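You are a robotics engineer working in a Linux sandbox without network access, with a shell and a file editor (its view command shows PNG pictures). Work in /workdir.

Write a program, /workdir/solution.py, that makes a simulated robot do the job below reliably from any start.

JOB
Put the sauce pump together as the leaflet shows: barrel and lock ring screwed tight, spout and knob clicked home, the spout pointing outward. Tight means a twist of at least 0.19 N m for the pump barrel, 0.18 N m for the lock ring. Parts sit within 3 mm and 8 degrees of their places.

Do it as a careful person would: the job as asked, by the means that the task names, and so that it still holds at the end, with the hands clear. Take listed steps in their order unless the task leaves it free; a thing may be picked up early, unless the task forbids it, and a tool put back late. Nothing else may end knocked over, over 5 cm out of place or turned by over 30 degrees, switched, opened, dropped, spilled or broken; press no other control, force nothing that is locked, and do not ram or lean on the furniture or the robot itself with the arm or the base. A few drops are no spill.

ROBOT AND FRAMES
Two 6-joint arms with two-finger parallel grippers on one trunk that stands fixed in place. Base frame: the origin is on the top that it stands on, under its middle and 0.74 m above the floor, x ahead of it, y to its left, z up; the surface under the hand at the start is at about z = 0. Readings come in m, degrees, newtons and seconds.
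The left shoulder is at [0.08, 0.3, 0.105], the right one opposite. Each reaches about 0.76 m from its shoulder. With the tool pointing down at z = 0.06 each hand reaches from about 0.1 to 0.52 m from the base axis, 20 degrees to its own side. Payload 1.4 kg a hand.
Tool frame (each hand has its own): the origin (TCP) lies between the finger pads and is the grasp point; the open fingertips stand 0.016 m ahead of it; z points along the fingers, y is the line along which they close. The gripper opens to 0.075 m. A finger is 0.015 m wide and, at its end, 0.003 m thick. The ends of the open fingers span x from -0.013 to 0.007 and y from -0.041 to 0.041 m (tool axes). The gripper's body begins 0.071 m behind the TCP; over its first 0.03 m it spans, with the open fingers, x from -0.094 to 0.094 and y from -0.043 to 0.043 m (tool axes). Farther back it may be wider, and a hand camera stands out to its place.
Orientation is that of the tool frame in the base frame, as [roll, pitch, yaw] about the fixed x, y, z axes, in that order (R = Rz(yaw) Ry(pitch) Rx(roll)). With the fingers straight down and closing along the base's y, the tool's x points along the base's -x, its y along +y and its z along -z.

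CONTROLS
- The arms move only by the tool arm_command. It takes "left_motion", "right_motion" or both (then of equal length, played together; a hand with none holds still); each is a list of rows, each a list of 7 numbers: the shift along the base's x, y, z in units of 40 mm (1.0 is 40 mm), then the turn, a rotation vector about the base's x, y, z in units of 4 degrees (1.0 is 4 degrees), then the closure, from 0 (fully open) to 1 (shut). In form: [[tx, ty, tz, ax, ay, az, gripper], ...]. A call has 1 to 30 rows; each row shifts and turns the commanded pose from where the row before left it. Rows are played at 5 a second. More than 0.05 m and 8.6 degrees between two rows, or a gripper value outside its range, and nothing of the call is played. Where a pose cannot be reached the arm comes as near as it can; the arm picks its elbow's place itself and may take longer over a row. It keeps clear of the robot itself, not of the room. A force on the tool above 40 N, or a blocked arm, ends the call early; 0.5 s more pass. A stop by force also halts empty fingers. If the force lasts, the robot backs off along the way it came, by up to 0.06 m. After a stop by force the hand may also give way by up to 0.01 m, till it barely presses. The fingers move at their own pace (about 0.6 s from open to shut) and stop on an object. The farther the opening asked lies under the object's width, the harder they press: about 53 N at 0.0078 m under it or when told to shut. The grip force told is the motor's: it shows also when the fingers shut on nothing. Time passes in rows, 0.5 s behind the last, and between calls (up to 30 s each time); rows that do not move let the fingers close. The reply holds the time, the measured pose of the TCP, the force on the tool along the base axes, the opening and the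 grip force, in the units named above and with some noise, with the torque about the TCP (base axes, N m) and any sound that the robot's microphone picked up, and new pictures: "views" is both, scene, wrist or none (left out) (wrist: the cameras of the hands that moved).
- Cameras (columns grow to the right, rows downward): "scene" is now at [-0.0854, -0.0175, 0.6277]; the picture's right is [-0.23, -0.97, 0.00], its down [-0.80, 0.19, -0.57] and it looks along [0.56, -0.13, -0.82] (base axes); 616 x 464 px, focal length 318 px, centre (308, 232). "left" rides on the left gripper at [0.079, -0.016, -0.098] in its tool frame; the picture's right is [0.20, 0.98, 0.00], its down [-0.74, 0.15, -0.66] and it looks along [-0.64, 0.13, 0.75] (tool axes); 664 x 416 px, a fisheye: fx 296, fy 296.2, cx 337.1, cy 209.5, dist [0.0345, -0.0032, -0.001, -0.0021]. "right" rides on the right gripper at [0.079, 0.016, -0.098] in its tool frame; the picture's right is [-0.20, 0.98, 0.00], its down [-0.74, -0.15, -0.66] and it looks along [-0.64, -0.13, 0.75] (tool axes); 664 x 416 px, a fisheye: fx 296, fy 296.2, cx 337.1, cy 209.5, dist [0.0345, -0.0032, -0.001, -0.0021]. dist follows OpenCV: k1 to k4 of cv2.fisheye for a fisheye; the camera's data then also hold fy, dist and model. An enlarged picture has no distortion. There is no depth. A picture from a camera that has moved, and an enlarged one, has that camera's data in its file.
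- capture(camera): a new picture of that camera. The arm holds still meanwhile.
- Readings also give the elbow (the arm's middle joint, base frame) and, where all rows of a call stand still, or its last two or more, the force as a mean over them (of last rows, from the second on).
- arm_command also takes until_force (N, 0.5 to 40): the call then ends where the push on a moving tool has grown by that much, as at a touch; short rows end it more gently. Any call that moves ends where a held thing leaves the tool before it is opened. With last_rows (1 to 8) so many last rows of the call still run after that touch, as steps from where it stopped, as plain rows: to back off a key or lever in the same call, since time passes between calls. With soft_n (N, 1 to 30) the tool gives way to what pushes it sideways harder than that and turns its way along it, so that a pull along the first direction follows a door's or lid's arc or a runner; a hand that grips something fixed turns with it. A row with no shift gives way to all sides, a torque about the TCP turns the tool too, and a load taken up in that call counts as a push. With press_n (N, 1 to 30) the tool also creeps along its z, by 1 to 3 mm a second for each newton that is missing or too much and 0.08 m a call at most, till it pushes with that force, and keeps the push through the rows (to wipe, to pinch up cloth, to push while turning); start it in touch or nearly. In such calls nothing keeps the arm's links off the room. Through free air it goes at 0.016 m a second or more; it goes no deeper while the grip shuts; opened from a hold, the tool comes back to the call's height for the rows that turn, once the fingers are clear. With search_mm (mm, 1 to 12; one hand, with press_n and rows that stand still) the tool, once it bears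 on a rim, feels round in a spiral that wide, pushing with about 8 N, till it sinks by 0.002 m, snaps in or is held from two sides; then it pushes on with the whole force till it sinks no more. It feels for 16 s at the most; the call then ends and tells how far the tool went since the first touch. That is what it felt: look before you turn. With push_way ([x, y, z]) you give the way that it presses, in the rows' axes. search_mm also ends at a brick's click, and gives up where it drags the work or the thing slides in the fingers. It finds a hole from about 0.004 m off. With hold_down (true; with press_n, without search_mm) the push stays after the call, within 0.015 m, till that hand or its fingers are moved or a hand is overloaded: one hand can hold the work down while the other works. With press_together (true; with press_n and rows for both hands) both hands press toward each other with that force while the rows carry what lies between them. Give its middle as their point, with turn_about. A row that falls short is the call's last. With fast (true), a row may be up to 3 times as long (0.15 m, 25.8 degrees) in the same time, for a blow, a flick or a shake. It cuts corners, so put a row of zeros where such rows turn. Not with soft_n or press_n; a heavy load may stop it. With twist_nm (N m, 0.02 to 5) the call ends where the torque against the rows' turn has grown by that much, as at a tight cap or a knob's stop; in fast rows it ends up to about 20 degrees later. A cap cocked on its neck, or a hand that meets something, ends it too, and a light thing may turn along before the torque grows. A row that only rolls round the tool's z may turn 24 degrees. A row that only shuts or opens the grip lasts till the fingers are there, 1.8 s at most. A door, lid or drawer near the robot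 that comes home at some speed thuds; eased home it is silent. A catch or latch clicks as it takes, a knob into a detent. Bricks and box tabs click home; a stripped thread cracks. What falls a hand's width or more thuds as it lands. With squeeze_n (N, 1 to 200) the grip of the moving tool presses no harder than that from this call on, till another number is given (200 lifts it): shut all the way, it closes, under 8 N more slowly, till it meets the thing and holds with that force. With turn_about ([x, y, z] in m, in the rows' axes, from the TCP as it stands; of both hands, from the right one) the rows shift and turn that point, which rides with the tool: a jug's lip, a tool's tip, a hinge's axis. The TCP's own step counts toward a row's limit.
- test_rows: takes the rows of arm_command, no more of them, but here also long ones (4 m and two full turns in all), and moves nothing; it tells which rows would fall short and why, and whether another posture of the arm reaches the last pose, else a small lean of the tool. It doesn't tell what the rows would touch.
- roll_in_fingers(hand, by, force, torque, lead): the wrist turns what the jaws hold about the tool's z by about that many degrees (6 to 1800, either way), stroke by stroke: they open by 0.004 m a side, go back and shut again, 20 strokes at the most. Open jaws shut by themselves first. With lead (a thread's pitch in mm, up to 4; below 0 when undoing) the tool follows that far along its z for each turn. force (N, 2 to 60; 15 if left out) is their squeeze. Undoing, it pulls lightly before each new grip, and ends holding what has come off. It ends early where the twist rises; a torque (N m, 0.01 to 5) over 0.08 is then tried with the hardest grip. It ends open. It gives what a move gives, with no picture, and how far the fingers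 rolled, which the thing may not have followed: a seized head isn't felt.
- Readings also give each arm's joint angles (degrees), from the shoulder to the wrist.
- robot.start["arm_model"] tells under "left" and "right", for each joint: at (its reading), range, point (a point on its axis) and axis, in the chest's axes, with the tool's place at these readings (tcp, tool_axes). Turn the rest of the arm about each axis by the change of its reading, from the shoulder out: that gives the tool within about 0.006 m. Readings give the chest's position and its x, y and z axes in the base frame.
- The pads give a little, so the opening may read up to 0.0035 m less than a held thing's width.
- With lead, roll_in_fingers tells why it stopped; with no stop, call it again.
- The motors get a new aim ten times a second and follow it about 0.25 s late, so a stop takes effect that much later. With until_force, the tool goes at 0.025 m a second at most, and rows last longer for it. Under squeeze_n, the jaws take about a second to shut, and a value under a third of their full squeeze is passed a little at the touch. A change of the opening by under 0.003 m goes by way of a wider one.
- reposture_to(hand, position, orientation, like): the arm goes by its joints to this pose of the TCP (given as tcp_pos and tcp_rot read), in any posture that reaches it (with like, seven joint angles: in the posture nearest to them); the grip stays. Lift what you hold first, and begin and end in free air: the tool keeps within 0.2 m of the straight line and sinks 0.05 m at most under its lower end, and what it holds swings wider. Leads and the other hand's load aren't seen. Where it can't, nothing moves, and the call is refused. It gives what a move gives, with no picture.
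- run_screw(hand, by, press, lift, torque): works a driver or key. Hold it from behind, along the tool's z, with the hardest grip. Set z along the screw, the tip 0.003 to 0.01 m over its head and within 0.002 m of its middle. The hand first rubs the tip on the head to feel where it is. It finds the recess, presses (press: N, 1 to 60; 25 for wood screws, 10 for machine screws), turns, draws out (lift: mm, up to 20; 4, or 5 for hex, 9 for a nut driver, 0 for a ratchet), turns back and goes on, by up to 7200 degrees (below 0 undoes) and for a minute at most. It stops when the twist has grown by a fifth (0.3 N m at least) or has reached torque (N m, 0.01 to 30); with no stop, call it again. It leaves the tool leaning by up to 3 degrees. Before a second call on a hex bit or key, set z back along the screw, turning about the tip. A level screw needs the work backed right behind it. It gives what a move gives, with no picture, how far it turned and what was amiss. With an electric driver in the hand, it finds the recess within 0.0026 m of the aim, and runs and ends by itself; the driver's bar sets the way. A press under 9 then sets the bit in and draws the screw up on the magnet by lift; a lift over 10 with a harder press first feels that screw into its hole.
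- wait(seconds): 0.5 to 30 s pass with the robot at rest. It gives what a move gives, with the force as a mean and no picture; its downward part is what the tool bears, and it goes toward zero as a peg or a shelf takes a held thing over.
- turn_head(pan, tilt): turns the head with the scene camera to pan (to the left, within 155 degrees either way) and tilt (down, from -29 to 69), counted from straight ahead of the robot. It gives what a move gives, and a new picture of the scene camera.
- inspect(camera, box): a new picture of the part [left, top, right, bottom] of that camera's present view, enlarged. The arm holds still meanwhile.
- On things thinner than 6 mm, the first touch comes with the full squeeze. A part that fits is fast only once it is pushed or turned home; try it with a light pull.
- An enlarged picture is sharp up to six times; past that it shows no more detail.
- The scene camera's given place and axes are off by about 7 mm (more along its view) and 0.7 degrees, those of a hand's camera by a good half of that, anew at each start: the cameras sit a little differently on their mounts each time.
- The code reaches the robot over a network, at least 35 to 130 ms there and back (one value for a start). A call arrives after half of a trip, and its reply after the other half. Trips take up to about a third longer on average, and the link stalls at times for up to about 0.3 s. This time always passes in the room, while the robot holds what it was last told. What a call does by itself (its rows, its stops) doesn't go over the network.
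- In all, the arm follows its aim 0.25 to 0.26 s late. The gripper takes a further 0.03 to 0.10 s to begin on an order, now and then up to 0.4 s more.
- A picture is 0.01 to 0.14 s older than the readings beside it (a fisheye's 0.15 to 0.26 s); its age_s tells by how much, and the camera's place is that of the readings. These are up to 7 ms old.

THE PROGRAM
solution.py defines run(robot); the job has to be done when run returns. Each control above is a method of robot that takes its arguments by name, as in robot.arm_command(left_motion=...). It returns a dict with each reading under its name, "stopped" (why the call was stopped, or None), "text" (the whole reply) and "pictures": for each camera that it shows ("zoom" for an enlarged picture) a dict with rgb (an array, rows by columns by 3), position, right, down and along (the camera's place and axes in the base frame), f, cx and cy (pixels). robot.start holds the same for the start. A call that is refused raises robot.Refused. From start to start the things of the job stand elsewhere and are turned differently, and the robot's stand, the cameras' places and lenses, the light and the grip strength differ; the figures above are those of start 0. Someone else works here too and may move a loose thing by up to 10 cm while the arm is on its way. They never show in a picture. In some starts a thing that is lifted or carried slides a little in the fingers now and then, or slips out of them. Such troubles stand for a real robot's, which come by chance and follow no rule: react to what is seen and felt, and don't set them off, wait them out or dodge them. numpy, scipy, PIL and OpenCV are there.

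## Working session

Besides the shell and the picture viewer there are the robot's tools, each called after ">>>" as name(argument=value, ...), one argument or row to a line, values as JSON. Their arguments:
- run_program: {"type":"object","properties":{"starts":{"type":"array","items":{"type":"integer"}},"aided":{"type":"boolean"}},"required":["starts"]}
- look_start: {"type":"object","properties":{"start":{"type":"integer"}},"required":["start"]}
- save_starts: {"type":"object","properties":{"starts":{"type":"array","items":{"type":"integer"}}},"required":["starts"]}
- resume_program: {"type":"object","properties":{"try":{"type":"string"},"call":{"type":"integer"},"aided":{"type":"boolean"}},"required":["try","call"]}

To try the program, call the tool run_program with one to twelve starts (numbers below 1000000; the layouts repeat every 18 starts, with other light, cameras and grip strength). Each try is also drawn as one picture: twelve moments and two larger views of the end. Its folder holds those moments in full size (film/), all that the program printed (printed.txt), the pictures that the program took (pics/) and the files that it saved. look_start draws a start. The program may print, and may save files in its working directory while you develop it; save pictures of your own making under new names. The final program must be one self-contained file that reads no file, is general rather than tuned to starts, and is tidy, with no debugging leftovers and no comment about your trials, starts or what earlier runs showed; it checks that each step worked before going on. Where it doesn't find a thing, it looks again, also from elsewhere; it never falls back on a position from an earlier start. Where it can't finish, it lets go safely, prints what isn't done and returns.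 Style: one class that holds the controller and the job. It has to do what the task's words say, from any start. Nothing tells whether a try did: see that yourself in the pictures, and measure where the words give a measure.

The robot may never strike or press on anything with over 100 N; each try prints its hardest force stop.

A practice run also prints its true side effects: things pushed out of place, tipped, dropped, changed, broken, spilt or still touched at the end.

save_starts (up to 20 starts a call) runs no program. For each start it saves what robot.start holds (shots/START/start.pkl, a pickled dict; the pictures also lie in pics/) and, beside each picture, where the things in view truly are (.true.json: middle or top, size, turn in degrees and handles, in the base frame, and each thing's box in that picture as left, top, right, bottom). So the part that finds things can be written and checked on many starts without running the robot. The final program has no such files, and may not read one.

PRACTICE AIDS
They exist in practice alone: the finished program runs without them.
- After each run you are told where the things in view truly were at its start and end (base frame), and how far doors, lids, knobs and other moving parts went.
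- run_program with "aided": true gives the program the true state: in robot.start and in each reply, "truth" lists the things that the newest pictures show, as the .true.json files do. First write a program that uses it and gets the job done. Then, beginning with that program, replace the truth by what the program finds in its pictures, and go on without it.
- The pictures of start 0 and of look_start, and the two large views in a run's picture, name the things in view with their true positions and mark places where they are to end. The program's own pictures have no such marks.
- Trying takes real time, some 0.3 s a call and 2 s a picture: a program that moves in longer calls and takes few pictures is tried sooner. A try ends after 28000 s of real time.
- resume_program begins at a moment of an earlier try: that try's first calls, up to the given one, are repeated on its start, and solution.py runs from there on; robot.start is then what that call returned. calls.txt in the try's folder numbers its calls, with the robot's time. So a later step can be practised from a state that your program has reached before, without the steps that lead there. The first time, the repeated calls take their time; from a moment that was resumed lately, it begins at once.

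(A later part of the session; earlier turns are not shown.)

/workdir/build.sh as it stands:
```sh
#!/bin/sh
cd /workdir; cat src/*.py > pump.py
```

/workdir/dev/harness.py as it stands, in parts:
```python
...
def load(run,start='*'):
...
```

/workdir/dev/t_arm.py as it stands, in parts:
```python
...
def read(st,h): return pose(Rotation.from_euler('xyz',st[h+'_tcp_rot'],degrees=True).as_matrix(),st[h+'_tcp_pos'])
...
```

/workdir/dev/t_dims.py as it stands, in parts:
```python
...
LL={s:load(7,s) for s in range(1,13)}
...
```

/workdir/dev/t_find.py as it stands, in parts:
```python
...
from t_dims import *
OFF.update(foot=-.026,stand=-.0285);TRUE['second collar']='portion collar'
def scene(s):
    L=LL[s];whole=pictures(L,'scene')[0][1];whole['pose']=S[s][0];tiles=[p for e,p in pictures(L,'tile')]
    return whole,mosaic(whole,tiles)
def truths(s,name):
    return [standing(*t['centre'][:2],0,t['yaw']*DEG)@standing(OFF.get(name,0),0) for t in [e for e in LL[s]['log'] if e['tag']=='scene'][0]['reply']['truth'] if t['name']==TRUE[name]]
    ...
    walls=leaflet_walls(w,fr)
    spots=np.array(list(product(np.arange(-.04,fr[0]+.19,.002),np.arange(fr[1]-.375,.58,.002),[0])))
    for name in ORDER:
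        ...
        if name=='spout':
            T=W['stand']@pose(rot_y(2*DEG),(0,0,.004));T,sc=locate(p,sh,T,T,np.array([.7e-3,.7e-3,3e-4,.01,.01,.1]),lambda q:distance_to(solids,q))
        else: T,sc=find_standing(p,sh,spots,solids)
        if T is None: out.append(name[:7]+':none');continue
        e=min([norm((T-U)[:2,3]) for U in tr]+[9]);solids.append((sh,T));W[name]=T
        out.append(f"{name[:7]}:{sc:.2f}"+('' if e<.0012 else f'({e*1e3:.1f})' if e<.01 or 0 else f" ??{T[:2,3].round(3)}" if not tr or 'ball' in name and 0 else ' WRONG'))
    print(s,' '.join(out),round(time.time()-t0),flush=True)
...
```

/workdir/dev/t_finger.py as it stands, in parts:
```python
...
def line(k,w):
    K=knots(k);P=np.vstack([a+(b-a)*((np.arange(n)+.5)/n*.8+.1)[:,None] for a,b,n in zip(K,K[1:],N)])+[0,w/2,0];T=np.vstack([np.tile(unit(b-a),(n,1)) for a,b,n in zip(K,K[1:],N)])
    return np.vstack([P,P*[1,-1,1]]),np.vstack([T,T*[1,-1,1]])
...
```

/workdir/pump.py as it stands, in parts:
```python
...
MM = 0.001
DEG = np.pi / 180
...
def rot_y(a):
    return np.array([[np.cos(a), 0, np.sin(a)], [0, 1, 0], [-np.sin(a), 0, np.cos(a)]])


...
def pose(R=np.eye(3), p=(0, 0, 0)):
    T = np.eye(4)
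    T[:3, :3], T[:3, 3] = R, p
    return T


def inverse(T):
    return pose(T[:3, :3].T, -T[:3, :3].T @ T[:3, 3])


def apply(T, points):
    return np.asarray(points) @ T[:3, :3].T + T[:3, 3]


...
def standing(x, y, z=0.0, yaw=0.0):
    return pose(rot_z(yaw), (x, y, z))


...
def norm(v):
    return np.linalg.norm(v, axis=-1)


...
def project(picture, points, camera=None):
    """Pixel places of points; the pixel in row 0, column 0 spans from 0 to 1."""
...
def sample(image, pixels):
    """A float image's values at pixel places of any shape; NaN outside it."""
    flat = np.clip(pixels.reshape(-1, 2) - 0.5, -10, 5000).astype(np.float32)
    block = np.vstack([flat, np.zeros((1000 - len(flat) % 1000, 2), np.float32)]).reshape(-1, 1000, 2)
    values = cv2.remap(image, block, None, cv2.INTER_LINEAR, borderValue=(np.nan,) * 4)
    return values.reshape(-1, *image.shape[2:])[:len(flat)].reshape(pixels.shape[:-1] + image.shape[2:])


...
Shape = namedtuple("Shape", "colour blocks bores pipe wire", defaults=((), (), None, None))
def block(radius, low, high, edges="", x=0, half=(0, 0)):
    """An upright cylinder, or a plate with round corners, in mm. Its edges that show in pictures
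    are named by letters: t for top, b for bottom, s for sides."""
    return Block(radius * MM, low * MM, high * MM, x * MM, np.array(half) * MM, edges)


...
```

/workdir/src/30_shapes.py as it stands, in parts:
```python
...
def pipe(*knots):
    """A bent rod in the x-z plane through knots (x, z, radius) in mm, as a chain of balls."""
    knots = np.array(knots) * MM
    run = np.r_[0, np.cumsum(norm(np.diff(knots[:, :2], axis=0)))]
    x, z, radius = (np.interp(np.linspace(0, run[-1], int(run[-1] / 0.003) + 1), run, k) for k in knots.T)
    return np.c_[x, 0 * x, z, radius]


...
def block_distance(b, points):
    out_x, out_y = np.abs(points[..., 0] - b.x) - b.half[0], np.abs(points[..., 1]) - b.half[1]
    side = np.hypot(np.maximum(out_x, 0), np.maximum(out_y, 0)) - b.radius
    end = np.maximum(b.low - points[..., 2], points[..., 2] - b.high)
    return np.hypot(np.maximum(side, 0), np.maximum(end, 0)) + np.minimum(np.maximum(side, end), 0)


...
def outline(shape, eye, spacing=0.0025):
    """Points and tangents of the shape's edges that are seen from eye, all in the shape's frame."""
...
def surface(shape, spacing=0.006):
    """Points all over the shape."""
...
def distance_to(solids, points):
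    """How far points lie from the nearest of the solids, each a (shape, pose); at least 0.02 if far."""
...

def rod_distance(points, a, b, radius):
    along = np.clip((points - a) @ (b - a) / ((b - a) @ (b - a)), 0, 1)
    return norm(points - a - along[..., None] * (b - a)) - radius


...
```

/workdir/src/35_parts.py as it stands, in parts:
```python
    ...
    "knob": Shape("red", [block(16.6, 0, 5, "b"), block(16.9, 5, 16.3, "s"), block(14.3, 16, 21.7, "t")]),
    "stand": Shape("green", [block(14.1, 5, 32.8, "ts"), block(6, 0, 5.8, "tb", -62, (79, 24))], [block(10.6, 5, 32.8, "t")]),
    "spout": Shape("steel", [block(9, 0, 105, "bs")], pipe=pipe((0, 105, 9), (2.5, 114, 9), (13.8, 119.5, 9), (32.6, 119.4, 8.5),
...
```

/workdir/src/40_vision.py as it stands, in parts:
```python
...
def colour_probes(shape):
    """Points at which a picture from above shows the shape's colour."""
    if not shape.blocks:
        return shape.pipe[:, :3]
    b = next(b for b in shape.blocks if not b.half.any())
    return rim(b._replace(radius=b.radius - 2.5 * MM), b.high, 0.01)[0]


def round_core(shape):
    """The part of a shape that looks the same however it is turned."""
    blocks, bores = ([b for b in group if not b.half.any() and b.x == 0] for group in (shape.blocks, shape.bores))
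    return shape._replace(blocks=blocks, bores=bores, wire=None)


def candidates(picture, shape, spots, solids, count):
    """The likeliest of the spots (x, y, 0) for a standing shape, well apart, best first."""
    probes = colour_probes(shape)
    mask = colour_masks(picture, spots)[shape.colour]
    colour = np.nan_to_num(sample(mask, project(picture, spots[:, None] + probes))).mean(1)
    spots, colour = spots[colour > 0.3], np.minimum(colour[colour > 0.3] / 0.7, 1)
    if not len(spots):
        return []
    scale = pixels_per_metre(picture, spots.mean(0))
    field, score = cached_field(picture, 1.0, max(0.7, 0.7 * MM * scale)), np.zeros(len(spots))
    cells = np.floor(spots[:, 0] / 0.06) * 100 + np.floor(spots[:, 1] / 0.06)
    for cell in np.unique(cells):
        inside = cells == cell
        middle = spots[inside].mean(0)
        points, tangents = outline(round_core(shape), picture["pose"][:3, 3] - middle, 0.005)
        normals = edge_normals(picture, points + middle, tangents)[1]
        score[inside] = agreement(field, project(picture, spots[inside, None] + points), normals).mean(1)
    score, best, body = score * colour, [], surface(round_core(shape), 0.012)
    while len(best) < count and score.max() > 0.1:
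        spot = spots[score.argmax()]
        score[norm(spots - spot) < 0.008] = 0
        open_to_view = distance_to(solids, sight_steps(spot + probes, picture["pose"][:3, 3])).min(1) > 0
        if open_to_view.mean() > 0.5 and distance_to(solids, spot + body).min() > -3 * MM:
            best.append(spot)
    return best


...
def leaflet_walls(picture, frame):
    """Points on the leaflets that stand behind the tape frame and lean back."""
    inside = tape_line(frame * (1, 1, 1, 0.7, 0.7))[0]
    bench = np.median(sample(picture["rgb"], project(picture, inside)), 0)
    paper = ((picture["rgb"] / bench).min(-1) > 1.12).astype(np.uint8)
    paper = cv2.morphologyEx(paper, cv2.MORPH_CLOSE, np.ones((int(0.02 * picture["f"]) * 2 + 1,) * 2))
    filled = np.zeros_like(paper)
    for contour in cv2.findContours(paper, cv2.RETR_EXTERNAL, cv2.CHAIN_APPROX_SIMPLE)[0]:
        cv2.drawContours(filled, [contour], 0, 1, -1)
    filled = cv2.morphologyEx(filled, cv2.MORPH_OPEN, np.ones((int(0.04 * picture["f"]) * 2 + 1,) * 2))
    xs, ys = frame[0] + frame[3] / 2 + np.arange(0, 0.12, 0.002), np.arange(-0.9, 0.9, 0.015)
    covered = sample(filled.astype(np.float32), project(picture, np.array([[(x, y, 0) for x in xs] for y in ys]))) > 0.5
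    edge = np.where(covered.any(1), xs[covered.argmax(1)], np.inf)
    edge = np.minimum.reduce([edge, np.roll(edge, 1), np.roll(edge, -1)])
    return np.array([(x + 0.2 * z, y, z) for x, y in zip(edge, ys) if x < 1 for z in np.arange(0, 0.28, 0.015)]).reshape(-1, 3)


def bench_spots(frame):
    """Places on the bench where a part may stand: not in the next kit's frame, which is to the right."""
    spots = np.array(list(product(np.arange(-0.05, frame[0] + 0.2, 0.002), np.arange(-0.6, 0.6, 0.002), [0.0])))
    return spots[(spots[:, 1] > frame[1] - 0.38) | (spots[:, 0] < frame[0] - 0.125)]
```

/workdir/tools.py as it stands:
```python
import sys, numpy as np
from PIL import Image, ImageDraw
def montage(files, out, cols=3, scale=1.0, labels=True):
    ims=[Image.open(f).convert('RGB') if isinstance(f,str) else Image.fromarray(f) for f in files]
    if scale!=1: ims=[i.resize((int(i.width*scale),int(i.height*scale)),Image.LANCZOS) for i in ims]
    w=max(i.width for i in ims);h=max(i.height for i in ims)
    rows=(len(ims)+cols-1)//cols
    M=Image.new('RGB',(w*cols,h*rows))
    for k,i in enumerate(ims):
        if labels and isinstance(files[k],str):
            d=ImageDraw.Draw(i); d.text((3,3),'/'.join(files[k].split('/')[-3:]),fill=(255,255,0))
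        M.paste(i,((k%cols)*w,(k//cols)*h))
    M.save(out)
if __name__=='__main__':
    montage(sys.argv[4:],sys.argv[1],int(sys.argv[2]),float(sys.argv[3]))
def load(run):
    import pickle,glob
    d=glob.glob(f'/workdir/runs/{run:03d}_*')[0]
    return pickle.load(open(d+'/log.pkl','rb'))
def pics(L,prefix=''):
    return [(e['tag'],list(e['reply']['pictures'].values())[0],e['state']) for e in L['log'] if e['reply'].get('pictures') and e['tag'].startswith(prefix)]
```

View /workdir/start0/pics/000_scene.png

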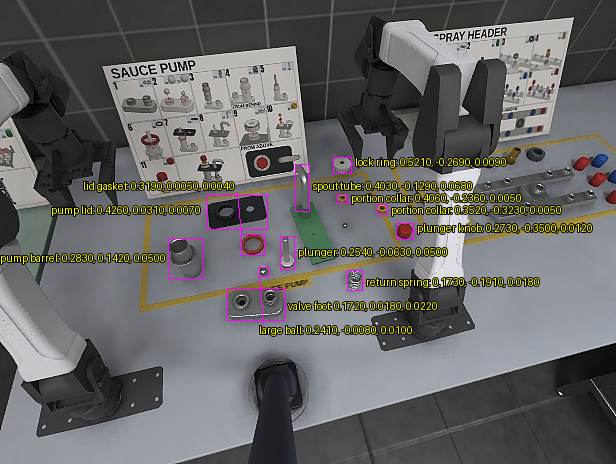

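```bash
cd /workdir && cat dev/base.py; ls runs; cat dev/t_dims3.py; cat start0/pics/000_scene.json | head -50
```

```text
import numpy as np, pickle, cv2
from scipy.spatial.transform import Rotation as Rot
np.set_printoptions(precision=4, suppress=True, linewidth=200)
SIDE={'left':1,'right':-1}
def rx(a): c,s=np.cos(a),np.sin(a); return np.array([[1,0,0],[0,c,-s],[0,s,c]])
def ry(a): c,s=np.cos(a),np.sin(a); return np.array([[c,0,s],[0,1,0],[-s,0,c]])
def rz(a): c,s=np.cos(a),np.sin(a); return np.array([[c,-s,0],[s,c,0],[0,0,1]])
def pose(R,p):
    T=np.eye(4);T[:3,:3]=R;T[:3,3]=p;return T
def inv(T): return pose(T[:3,:3].T,-T[:3,:3].T@T[:3,3])
def rv(R): return Rot.from_matrix(R).as_rotvec()
def vr(v): return Rot.from_rotvec(v).as_matrix()
DOWN=np.diag([-1.,1,-1])
def tool(yaw,tilt=0): return rz(np.radians(yaw))@ry(-np.radians(tilt))@DOWN
L1=0.264;L2=np.hypot(0.245,0.06);B2=np.arctan2(0.06,0.245);L3=0.074;WR=np.array([-0.044,0,-0.1663])
def fk(hand,a,frames=False):
    T=pose(rz(a[0]),[0.06,0.3*SIDE[hand],0.105]);F=[T]
    T=T@pose(ry(a[1]),[0.02,0,0]);F.append(T)
    T=T@pose(ry(a[2]),[0,0,L1]);F.append(T)
    T=T@pose(ry(a[3]),[-0.06,0,0.245]);F.append(T)
    T=T@pose(rx(a[4]),[0,0,L3]);F.append(T)
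    T=T@pose(rz(a[5]),[0,0,0]);F.append(T)
    T=T@pose(np.eye(3),-WR)
    return (T,F) if frames else T
def ik(hand,T):
    R=T[:3,:3];W=T[:3,3]+R@WR-np.array([0.06,0.3*SIDE[hand],0.105])
    a0=np.arctan2(W[1],W[0]);M=rz(-a0)@R
    a4=-np.arcsin(np.clip(M[1,2],-1,1));ph=np.arctan2(M[0,2],M[2,2])%(2*np.pi)
    N=rx(-a4)@ry(-ph)@M;a5=np.arctan2(N[1,0],N[0,0])
    r=np.hypot(W[0],W[1])-0.02-L3*np.sin(ph);z=W[2]-L3*np.cos(ph)
    c=(r*r+z*z-L1*L1-L2*L2)/(2*L1*L2)
    if abs(c)>1:return None
    e=np.arccos(c);a1=np.arctan2(r,z)-np.arctan2(L2*np.sin(e),L1+L2*np.cos(e))
    a2=e+B2
    return np.array([a0,a1,a2,ph-a1-a2,a4,a5])
def margin(hand,T):
    a=ik(hand,T)
    if a is None: return -99
    d=np.degrees(a);lo=np.array([-148,-88,20,-88,-88,-118]);hi=np.array([148,118,175,88,88,118])
    return min((d-lo).min(),(hi-d).min())
class Base:
    def __init__(s,robot):
        s.r=robot;s.last=robot.start;s.g={h:1-s.last[h+'_width']/0.075 for h in SIDE};s.g={h:float(np.clip(v,0,1)) for h,v in s.g.items()};s.log=[];s.n=0
    def T(s,h): return pose(Rot.from_euler('xyz',s.last[h+'_tcp_rot'],degrees=True).as_matrix(),s.last[h+'_tcp_pos'])
    def call(s,name,tag='',**k):
        r=getattr(s.r,name)(**k)
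        if 'clock' in r: s.last=r
        s.log.append(dict(name=name,tag=tag,args=k,reply=r,state={a:b for a,b in s.last.items() if a not in('pictures','text')}))
        return r
    def save(s): pickle.dump(dict(start=s.r.start,log=s.log),open('log.pkl','wb'))
    def rows(s,h,path,step=0.035,turn=7.5):
        rows=[];A=s.T(h)
        for B in path:
            d=B[:3,3]-A[:3,3];w=np.degrees(rv(B[:3,:3]@A[:3,:3].T))
            n=max(1,int(np.ceil(max(np.linalg.norm(d)/step,np.linalg.norm(w)/turn))))
            rows+=[list(d/n/0.04)+list(w/n/4)+[s.g[h]]]*n;A=B
        return rows
    def go(s,h,*path,step=0.035,**k):
        rows=s.rows(h,path,step)
        for i in range(0,len(rows),30): r=s.call('arm_command',**{h+'_motion':rows[i:i+30]},**k)
        if r['stopped']: print('STOP',r['stopped'])
        return r
    def joints(s,h,T):
        a=ik(h,s.T(h));b=ik(h,T);n=max(1,int(np.degrees(np.abs(b-a).max())/5))
        return s.go(h,*[fk(h,a+(b-a)*t) for t in np.linspace(0,1,n+1)[1:]],step=0.045)
    def grip(s,h,w,**k):
        s.g[h]=float(np.clip(1-w/0.075,0,1));return s.call('arm_command',**{h+'_motion':[[0]*6+[s.g[h]]]},**k)
    def cap(s,c,tag=''): return s.call('capture',tag,camera=c)['pictures'][c]
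    def zoom(s,c,box,tag=''): return s.call('inspect',tag,camera=c,box=[int(round(b)) for b in box])['pictures']['zoom']
def camT(p): return pose(np.array([p['right'],p['down'],p['along']]).T,p['position'])
def proj(p,X,T=None):
    T=camT(p) if T is None else T
    c=(np.asarray(X)-T[:3,3])@T[:3,:3];x=c[...,0]/c[...,2];y=c[...,1]/c[...,2]
    if 'dist' in p:
        r=np.hypot(c[...,0],c[...,1])+1e-12;t=np.arctan2(r,c[...,2]);k=p['dist'];t2=t*t
        d=t*(1+t2*(k[0]+t2*(k[1]+t2*(k[2]+t2*k[3]))));x=c[...,0]/r*d;y=c[...,1]/r*d
    return np.stack([p['cx']+p['f']*x,p['cy']+p.get('fy',p['f'])*y],-1)
def rays(p,uv):
    uv=np.asarray(uv,float);x=(uv[...,0]-p['cx'])/p['f'];y=(uv[...,1]-p['cy'])/p.get('fy',p['f'])
    if 'dist' in p:
        d=np.hypot(x,y)+1e-12;t=d.copy();k=p['dist']
        for _ in range(8): t2=t*t;t=d/(1+t2*(k[0]+t2*(k[1]+t2*(k[2]+t2*k[3]))))
        return np.stack([x/d*np.sin(t),y/d*np.sin(t),np.cos(t)],-1)
    v=np.stack([x,y,np.ones_like(x)],-1);return v/np.linalg.norm(v,axis=-1,keepdims=True)
def onplane(p,uv,z=0,T=None):
    T=camT(p) if T is None else T
    d=rays(p,uv)@T[:3,:3].T;return T[:3,3]+d*((z-T[2,3])/d[...,2])[...,None]
002_start0
003_start0
004_start0
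005_start0
006_start0
007_start1
007_start10
007_start11
007_start12
007_start2
007_start3
007_start4
007_start5
007_start6
007_start7
007_start8
007_start9
import sys;sys.path[:0]=['/workdir','/workdir/dev']
from t_dims2 import *
import json
A=pickle.load(open('/workdir/tmp/arm7.pkl','rb'))
def views(s,p,pts):
    V=[p]
    for h in SIDE:
        for q in hp(LL[s],h,'tips '+h)[:1]:
            q['pose']=camera_pose(h,A[s,h],q['joints'],gravity_load(h,q['joints']));u=project(q,pts)
            if (u>20).all() and (u<640).all():V.append(q)
    return V
def opt(f,par,D,spread,steps=(1.5,1,0.5,0.3)):
    for st in steps:
        sh=f(**par);W=[]
        for V,T in D:
            for p in V: W.append((p,T@nudge(polish(p,sh,T,T,spread))))
        for k in par:
            c=par[k]+np.linspace(-1,1,7)*st
            sc=[np.mean(np.concatenate([strength(p,f(**{**par,k:v}),T) for p,T in W])) for v in c];par[k]=round(float(c[np.argmax(sc)]),2)
        print(par,max(sc),np.mean([(inverse(T0)@T)[:3,3] for (p,T),T0 in zip(W,[T for V,T in D for p in V])],0)*1e3,flush=True)
    return [draw(p,f(**par),T) for p,T in W]
if sys.argv[1]=='spout':
    f=lambda r=9,z1=104,x2=3,z2=114,r2=8.8,x3=12,z3=120,r3=8.5,x4=30,z4=120,r4=7.5,x5=46,z5=117,r5=7,x6=53,z6=111,r6=6.5,x7=56,z7=102,r7=6:Shape('steel',pipe=pipe((0,33,r),(0,z1,r),(x2,z2,r2),(x3,z3,r3),(x4,z4,r4),(x5,z5,r5),(x6,z6,r6),(x7,z7,r7)))
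    D=[]
    for s,p,T,tr in data('spout'):
        T=standing(*tr['centre'][:2],0.0685,tr['yaw']*DEG)@pose(rot_y(2*DEG))@standing(-.026,0,-.0645);D.append((views(s,p,apply(T,[[0,0,.1]])),T))
    sp=np.array([.4e-3,.4e-3,1e-6,.004,.004,.02])
else:
    f=lambda r=12.5,h=33.3,ri=10.3,H=4,R=4,x1=20:Shape('green',[block(r,H,h,'ts'),block(R,0,H,'tb',x1-85,(85-R,30-R))],[block(ri,6,h,'t')])
    D=[]
    for s,p,T,tr in data('spout'):
        T=standing(*tr['centre'][:2],0,tr['yaw']*DEG)@standing(-.028,0);D.append((views(s,p,apply(T,[[0,0,.03]])),T))
    sp=np.array([1e-3,1e-3,1e-6,1e-6,1e-6,.03])
par={k:v.default for k,v in inspect.signature(f).parameters.items()}
ims=opt(f,par,D,sp);montage(ims[:12],f'/workdir/tmp/dims_{sys.argv[1]}.png',4,0.9)
{"position": [-0.0854, -0.0175, 0.6277], "right": [-0.2284, -0.9736, 0.0], "down": [-0.7992, 0.1875, -0.571], "along": [0.5559, -0.1304, -0.8209], "f": 318.4, "cx": 308.0, "cy": 232.0, "age_s": 0.055}
```

```bash
cd /workdir && ls runs/002_start0/pics runs/003_start0/pics runs/004_start0/pics tmp; cat runs/002_start0/calls.txt | head -30
```

```text
runs/002_start0/pics:
000_left.json
000_left.png
000_right.json
000_right.png
000_scene.json
000_scene.png
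001_zoom.json
001_zoom.png
002_zoom.json
002_zoom.png
003_zoom.json
003_zoom.png
004_zoom.json
004_zoom.png
005_zoom.json
005_zoom.png
006_zoom.json
006_zoom.png
007_zoom.json
007_zoom.png
008_zoom.json
008_zoom.png
009_zoom.json
009_zoom.png
010_zoom.json
010_zoom.png
011_zoom.json
011_zoom.png
012_zoom.json
012_zoom.png
013_zoom.json
013_zoom.png
014_zoom.json
014_zoom.png
015_zoom.json
015_zoom.png

runs/003_start0/pics:
000_left.json
000_left.png
000_right.json
000_right.png
000_scene.json
000_scene.png
068_right.json
068_right.png
069_scene.json
069_scene.png

runs/004_start0/pics:
000_left.json
000_left.png
000_right.json
000_right.png
000_scene.json
000_scene.png
007_scene.json
007_scene.png
008_zoom.json
008_zoom.png
009_zoom.json
009_zoom.png
010_zoom.json
010_zoom.png
011_zoom.json
011_zoom.png
012_zoom.json
012_zoom.png
013_zoom.json
013_zoom.png
014_zoom.json
014_zoom.png
015_zoom.json
015_zoom.png
016_zoom.json
016_zoom.png
017_zoom.json
017_zoom.png
018_zoom.json
018_zoom.png
019_zoom.json
019_zoom.png
025_right.json
025_right.png
028_right.json
028_right.png
032_right.json
032_right.png
036_right.json
036_right.png
039_right.json
039_right.png
043_right.json
043_right.png
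047_right.json
047_right.png
050_right.json
050_right.png
054_right.json
054_right.png
058_right.json
058_right.png
061_right.json
061_right.png
065_right.json
065_right.png
068_right.json
068_right.png
072_right.json
072_right.png
075_right.json
075_right.png
079_right.json
079_right.png
083_right.json
083_right.png
086_right.json
086_right.png
090_right.json
090_right.png
093_right.json
093_right.png
097_right.json
097_right.png
100_right.json
100_right.png
104_right.json
104_right.png
108_right.json
108_right.png
115_left.json
115_left.png
119_left.json
119_left.png
122_left.json
122_left.png
126_left.json
126_left.png
129_left.json
129_left.png
132_left.json
132_left.png
136_left.json
136_left.png
139_left.json
139_left.png
143_left.json
143_left.png
146_left.json
146_left.png
149_left.json
149_left.png
153_left.json
153_left.png
156_left.json
156_left.png
159_left.json
159_left.png
162_left.json
162_left.png
166_left.json
166_left.png
169_left.json
169_left.png
172_left.json
172_left.png
175_left.json
175_left.png
179_left.json
179_left.png
182_left.json
182_left.png
185_left.json
185_left.png
188_left.json
188_left.png
191_left.json
191_left.png

tmp:
a.png
arm7.pkl
b.png
cal4.pkl
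comp7.pkl
dims_foot.png
dims_gasket.png
dims_ring.png
dims_spout.png
dims_stand.png
m1.png
m10.png
m11.png
m12.png
m2.png
m3.png
m4.png
m5.png
m6.png
m7.png
m8.png
m9.png
mount7.pkl
scene7.pkl
truth18.pkl
world1.pkl
world10.pkl
world11.pkl
world12.pkl
world2.pkl
world3.pkl
world4.pkl
world5.pkl
world6.pkl
world7.pkl
world8.pkl
world9.pkl
1 0.1 s inspect
2 0.3 s inspect
3 0.4 s inspect
4 0.5 s inspect
5 0.6 s inspect
6 0.7 s inspect
7 0.8 s inspect
8 1.0 s inspect
9 1.1 s inspect
10 1.2 s inspect
11 1.3 s inspect
12 1.4 s inspect
13 1.6 s inspect
14 1.7 s inspect
15 1.9 s inspect
```

```bash
cd /workdir && rm -f tmp/a.png && python3 tools.py tmp/a.png 3 0.9 runs/002_start0/pics/00[1-9]_zoom.png
```

```text
(no output)
```

View /workdir/tmp/a.png

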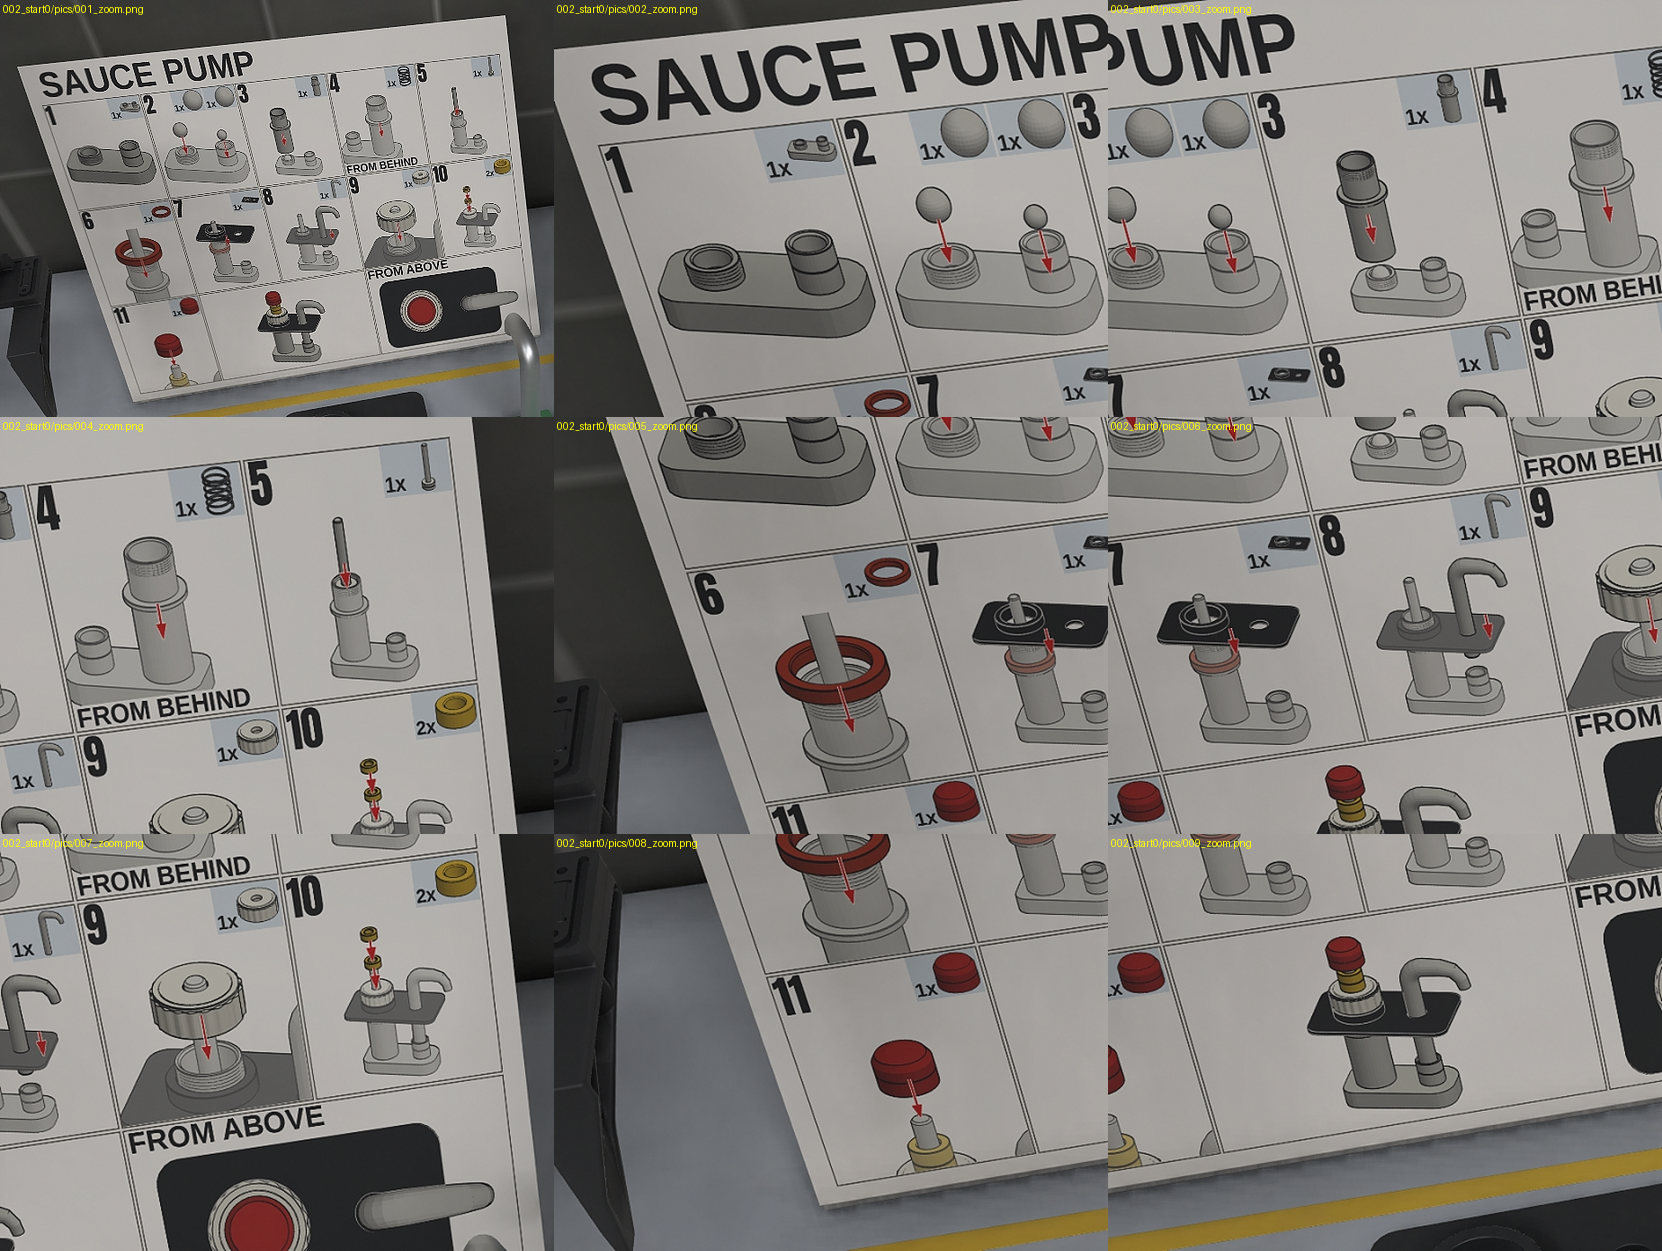

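```bash
cd /workdir && cat > dev/t_stand.py <<'EOF'
import sys;sys.path[:0]=['/workdir','/workdir/dev']
from t_find import *
ims=[]
for s in (2,3,4,6,9,10):
    W,walls,fr=pickle.load(open(f'/workdir/tmp/world{s}.pkl','rb'))
    w,p=scene(s)
    tr=[t for t in [e for e in LL[s]['log'] if e['tag']=='scene'][0]['reply']['truth'] if t['name']=='spout tube'][0]
    T=standing(*tr['centre'][:2],0,tr['yaw']*DEG)@standing(-.0283,0)
    print(s,(inverse(T)@W['stand'])[:3,3]*1e3,(inverse(T)@W['spout'])[:3,3]*1e3)
    g=np.array([[(x,y,.005) for x in np.arange(-.16,.045,.00025)] for y in np.arange(.045,-.045,-.00025)])
    im=np.nan_to_num(sample(p['rgb'],project(p,apply(T,g)))).clip(0,255).astype(np.uint8).copy()
    for x in np.arange(-.16,.045,.01): cv2.line(im,(int((x+.16)/.00025),0),(int((x+.16)/.00025),25 if abs(x)>1e-6 else 360),(255,255,0),1)
    for y in np.arange(-.04,.045,.01): cv2.line(im,(0,int((.045-y)/.00025)),(25,int((.045-y)/.00025)),(255,255,0),1)
    ims.append(im)
montage(ims,'/workdir/tmp/a.png',2,1)
EOF
rm -f tmp/a.png; python3 dev/t_stand.py
```

```text
2 [ 4.712 -0.67   0.   ] [ 0.809 -0.41   4.064]
3 [ 0.687 -0.192 -0.   ] [ 1.768 -0.274  3.97 ]
4 [ 1.998 -0.647  0.   ] [ 0.878 -0.541  4.013]
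6 [0.589 0.084 0.   ] [ 2.476 -0.378  3.96 ]
9 [ 3.918 -1.182  0.   ] [-0.133 -0.853  4.096]
10 [ 5.153 -0.481  0.   ] [ 0.687 -0.3    4.121]
```

View /workdir/tmp/a.png

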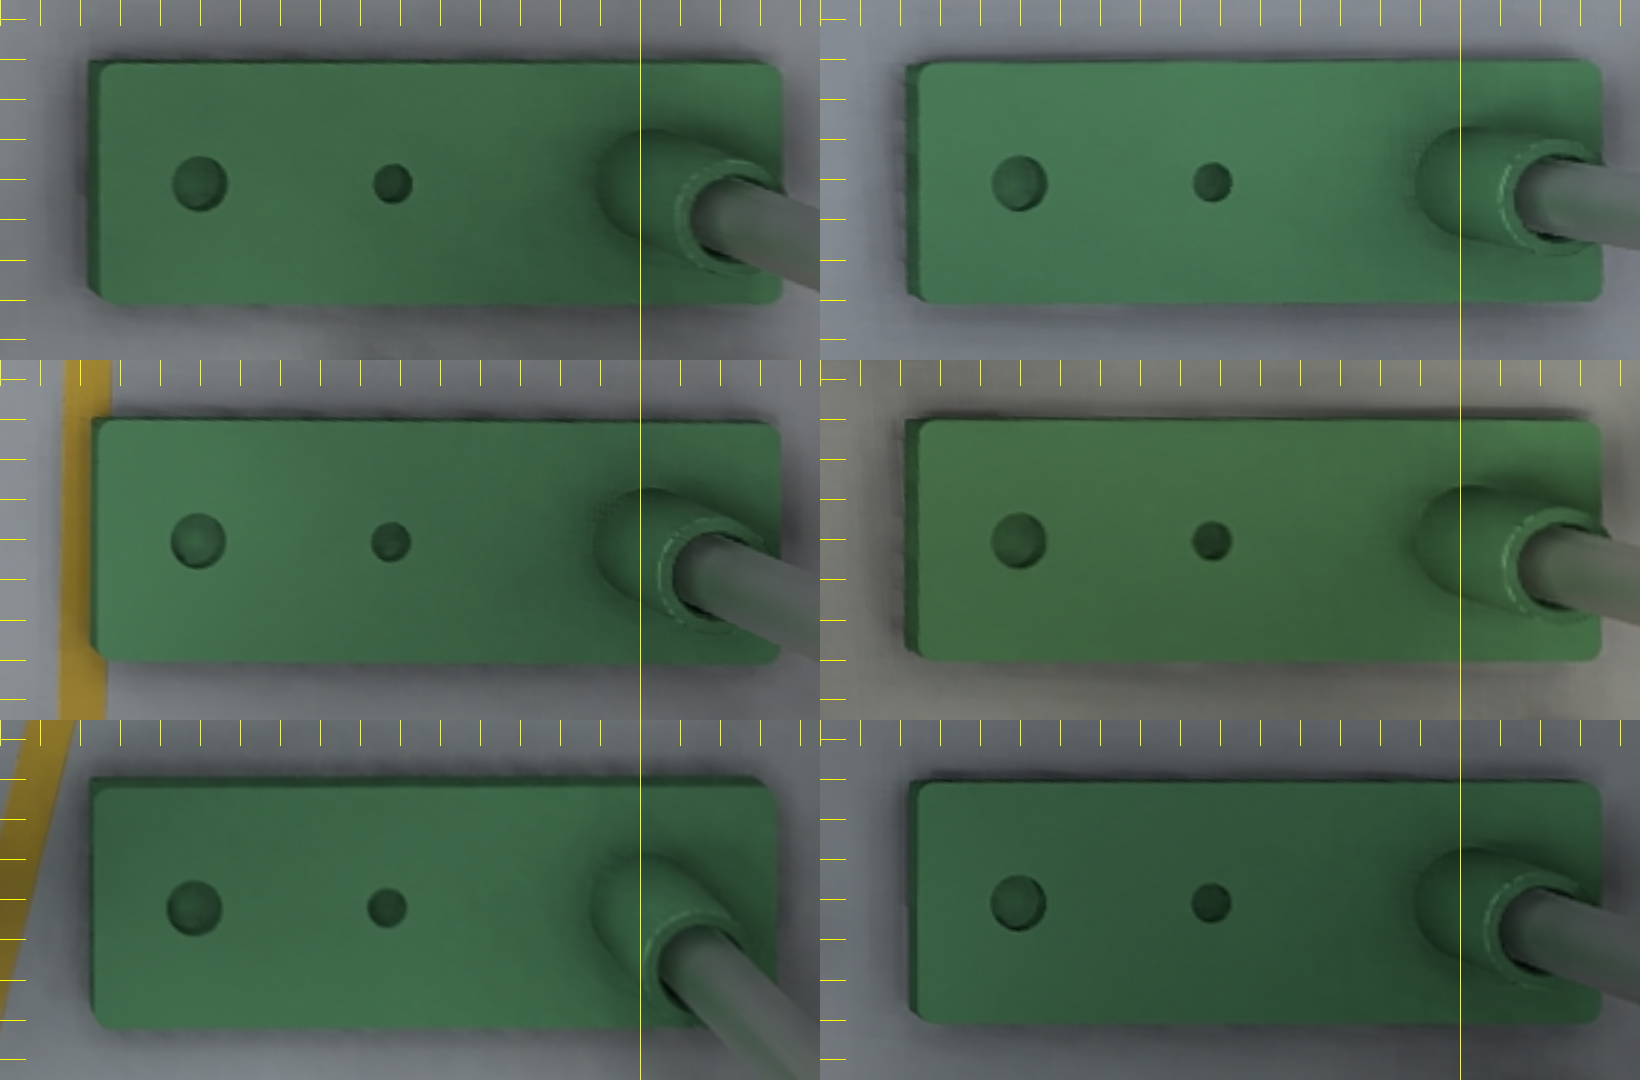

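```bash
cd /workdir && python3 - <<'EOF'
import re
s=open('src/35_parts.py').read()
s=s.replace('''"stand": Shape("green", [block(14.1, 5, 32.8, "ts"), block(6, 0, 5.8, "tb", -62, (79, 24))], [block(10.6, 5, 32.8, "t")]),''',
'''"stand": Shape("green", [block(14, 5, 32.8, "ts"), block(6, 0, 5.8, "tb", -52, (79, 24))],
                   [block(10.6, 5, 32.8, "t"), block(7, 4, 5.8, "t", -112), block(4.9, 4, 5.8, "t", -64)]),''')
open('src/35_parts.py','w').write(s)
s=open('src/40_vision.py').read()
s=s.replace("x + 0.2 * z","x + 0.5 * z")
open('src/40_vision.py','w').write(s)
s=open('dev/t_find.py').read()
s=s.replace("spots=np.array(list(product(np.arange(-.04,fr[0]+.19,.002),np.arange(fr[1]-.375,.58,.002),[0])))","spots=bench_spots(fr)")
s=s.replace("OFF.update(foot=-.026,stand=-.0285)","OFF.update(foot=-.026,stand=-.0265,spout=-.0275)")
s=s.replace("T=W['stand']@pose(rot_y(2*DEG),(0,0,.004))","T=W['stand']@pose(rot_y(2*DEG),(-.001,0,.004))")
s=s.replace("solids.append((sh,T));W[name]=T","solids.append((sh,T));W[name]=T\n        if name=='spout': out.append(str((inverse(W['stand'])@T)[:3,3]*1e3))")
open('dev/t_find.py','w').write(s)
EOF
./build.sh; (python3 dev/t_find.py 1 2 3 4 5 6 > tmp/o1.txt 2>&1 &) ; python3 dev/t_find.py 7 8 9 10 11 12 > tmp/o2.txt 2>&1; sleep 10; cat tmp/o1.txt tmp/o2.txt
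```

```text
1 lid:0.89 stand:0.80(1.8) [-0.394  0.029  3.986] spout:0.72(1.5) barrel:0.62 foot:0.77 plunger:0.79 gasket:0.94 knob:0.85 ring:0.66 collar:0.90 second :0.93 spring:0.43 large b:0.86 WRONG small b:0.74 ??[0.407 0.179] 22
2 lid:0.91 stand:0.81 [-0.61   0.265  3.972] spout:0.77 barrel:0.68 foot:0.76 plunger:0.74 gasket:0.96 knob:0.80 ring:0.71 collar:0.87 second :0.90 spring:0.56(1.2) large b:0.72 small b:0.75 WRONG 22
3 lid:0.89 stand:0.81 [ 0.558 -0.042  3.947] spout:0.71 barrel:0.71 foot:0.72 plunger:0.77 gasket:0.94 knob:0.85 ring:0.64 collar:0.87 second :0.93 spring:0.55 large b:0.52 small b:0.74 WRONG 22
4 lid:0.89 stand:0.77 [-0.671  0.317  3.998] spout:0.66 barrel:0.68 foot:0.70 plunger:0.79 gasket:0.97 knob:0.86 ring:0.72 collar:0.88 second :0.92 spring:0.47 WRONG large b:0.64 WRONG small b:0.65 21
5 lid:0.88 stand:0.81 [ 0.566 -0.234  3.984] spout:0.63 barrel:0.67 foot:0.70 plunger:0.75 gasket:0.97 knob:0.84 ring:0.76 collar:0.92 second :0.95 spring:0.59 WRONG large b:0.75 small b:0.75 WRONG 22
6 lid:0.90 stand:0.82 [ 1.255 -0.385  3.946] spout:0.65(1.6) barrel:0.72 foot:0.76 plunger:0.73 gasket:0.97 knob:0.84 ring:0.71 collar:0.86 second :0.89 spring:0.41(2.0) large b:0.79 small b:0.73 WRONG 22
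7 lid:0.91 stand:0.74 [-0.177  0.09   3.979] spout:0.67 barrel:0.75 foot:0.71 plunger:0.79 gasket:0.94 knob:0.89 ring:0.69 collar:0.86 second :0.89 spring:0.48 large b:0.66 small b:0.73 WRONG 22
8 lid:0.90 stand:0.82 [-0.618  0.371  3.969] spout:0.73 barrel:0.71 foot:0.68 plunger:0.75 gasket:0.96 knob:0.85 ring:0.72 collar:0.94 second :0.96 spring:0.60 WRONG large b:0.58 small b:0.76 ??[0.227 0.103] 21
9 lid:0.88 stand:0.78(1.9) [-0.889  0.778  3.98 ] spout:0.57(1.4) barrel:0.72 foot:0.72 plunger:0.73 gasket:0.94 knob:0.81 ring:0.67 collar:0.90 second :0.93 spring:0.53 large b:0.78 small b:0.73 ??[ 0.369 -0.054] 20
10 lid:0.88 stand:0.78 [-0.826  0.338  3.991] spout:0.75 barrel:0.71 foot:0.81 plunger:0.70 gasket:0.97 knob:0.84 ring:0.65 collar:0.87 second :0.92 spring:0.45(1.4) large b:0.67 WRONG small b:0.67 20
11 lid:0.89 stand:0.78 [-0.482  0.138  3.98 ] spout:0.74 barrel:0.67(1.6) foot:0.76 plunger:0.78 gasket:0.95 knob:0.80 ring:0.69 collar:0.88 second :0.93 spring:0.49 WRONG large b:0.80 small b:0.78 ??[ 0.401 -0.096] 20
12 lid:0.92 stand:0.81(1.2) [ 0.565 -0.041  3.938] spout:0.65 barrel:0.73 foot:0.71 plunger:0.69 gasket:0.95 knob:0.90 ring:0.73 collar:0.87 second :0.93 spring:0.53(1.5) large b:0.82 WRONG small b:0.79 ??[ 0.206 -0.024] 22
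```

```bash
cd /workdir && python3 - <<'EOF'
s=open('src/30_shapes.py').read()
s=s.replace('''def rod_distance(''','''def floor_distance(solids, points):
    """How far points lie outside the patches of bench that the standing solids take up."""
    d = np.full(points.shape[:-1], 1.0)
    for shape, T in solids:
        local = apply(inverse(T), points) * (1, 1, 0)
        for b in shape.blocks:
            d = np.minimum(d, block_distance(b._replace(low=-1, high=1), local)) if b.low < 0.01 else d
        d = d if shape.blocks else np.minimum(d, norm(local) - shape.pipe[0, 3])
    return d


def rod_distance(''')
open('src/30_shapes.py','w').write(s)
s=open('src/40_vision.py').read()
s=s.replace('''    probes = colour_probes(shape)
    mask =''','''    probes, core = colour_probes(shape), round_core(shape)
    mask =''')
s=s.replace('''    spots, colour = spots[colour > 0.3], np.minimum(colour[colour > 0.3] / 0.7, 1)
''','''    spots, colour = spots[colour > 0.3], np.minimum(colour[colour > 0.3] / 0.7, 1)
    free = floor_distance(solids, spots) > 0.7 * norm(surface(core)[:, :2]).max()
    spots, colour = spots[free], colour[free]
''')
s=s.replace("outline(round_core(shape), picture","outline(core, picture")
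s=s.replace("score, best, body = score * colour, [], surface(round_core(shape), 0.012)","score, best = score * colour, []")
s=s.replace("if open_to_view.mean() > 0.5 and distance_to(solids, spot + body).min() > -3 * MM:","if open_to_view.mean() > 0.5:")
open('src/40_vision.py','w').write(s)
s=open('dev/t_find.py').read()
s=s.replace("else ' WRONG'","else f' WRONG{T[:2,3].round(3)}{tr[0][:2,3].round(3)}'")
s=s.replace("        if name=='spout': out.append(str((inverse(W['stand'])@T)[:3,3]*1e3))","")
open('dev/t_find.py','w').write(s)
EOF
./build.sh; (python3 dev/t_find.py 1 2 3 4 5 6 > tmp/o1.txt 2>&1 &) ; python3 dev/t_find.py 7 8 9 10 11 12 > tmp/o2.txt 2>&1; sleep 5; cat tmp/o1.txt tmp/o2.txt | sed 's/lid:.*ring:/ring:/'
```

```text
1 ring:0.43 large b:0.58 small b:0.72 ??[ 0.203 -0.133] 23
2 ring:0.56(1.2) large b:0.72 small b:0.75 23
3 ring:0.55 large b:0.52 WRONG[ 0.536 -0.023][ 0.313 -0.046] small b:0.71 23
4 ring:0.43(3.2) large b:0.60 small b:0.65 22
5 ring:0.37(3.0) large b:0.75 small b:0.40 WRONG[ 0.547 -0.158][0.336 0.17 ] 21
6 ring:0.41(2.0) large b:0.79 small b:0.59(3.6) 22
7 ring:0.48 large b:0.66 small b:0.55(2.8) 23
8 ring:0.53 large b:0.58 small b:0.76 ??[0.227 0.103] 22
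9 ring:0.53 large b:0.78 small b:0.71 ??[ 0.121 -0.029] 22
10 ring:0.46(1.3) large b:0.48 WRONG[0.494 0.171][ 0.435 -0.005] small b:0.67 20
11 ring:0.45(6.4) large b:0.80 small b:0.63 ??[ 0.131 -0.089] 21
12 ring:0.53(1.5) large b:0.77 small b:0.79 ??[ 0.206 -0.024] 21
```

```bash
cd /workdir && cat > dev/t_ball.py <<'EOF'
import sys;sys.path[:0]=['/workdir','/workdir/dev']
from t_find import *
ims=[]
T18=pickle.load(open('/workdir/tmp/truth18.pkl','rb'))
for s in range(1,13):
    W,walls,fr=pickle.load(open(f'/workdir/tmp/world{s}.pkl','rb'))
    w,p=scene(s)
    for n in ('large ball','small ball','spring'):
        T=(truths(s,n)+[W[n]])[0]
        u=project(p,T[:3,3]+(0,0,.01));k=45
        im=cv2.getRectSubPix(p['rgb'],(2*k,2*k),tuple(map(float,u)));ims.append(cv2.resize(im,None,fx=2.2,fy=2.2,interpolation=cv2.INTER_CUBIC).clip(0,255).astype(np.uint8))
montage(ims,'/workdir/tmp/a.png',9,1)
EOF
rm -f tmp/a.png; python3 dev/t_ball.py
```

```text
(no output)
```

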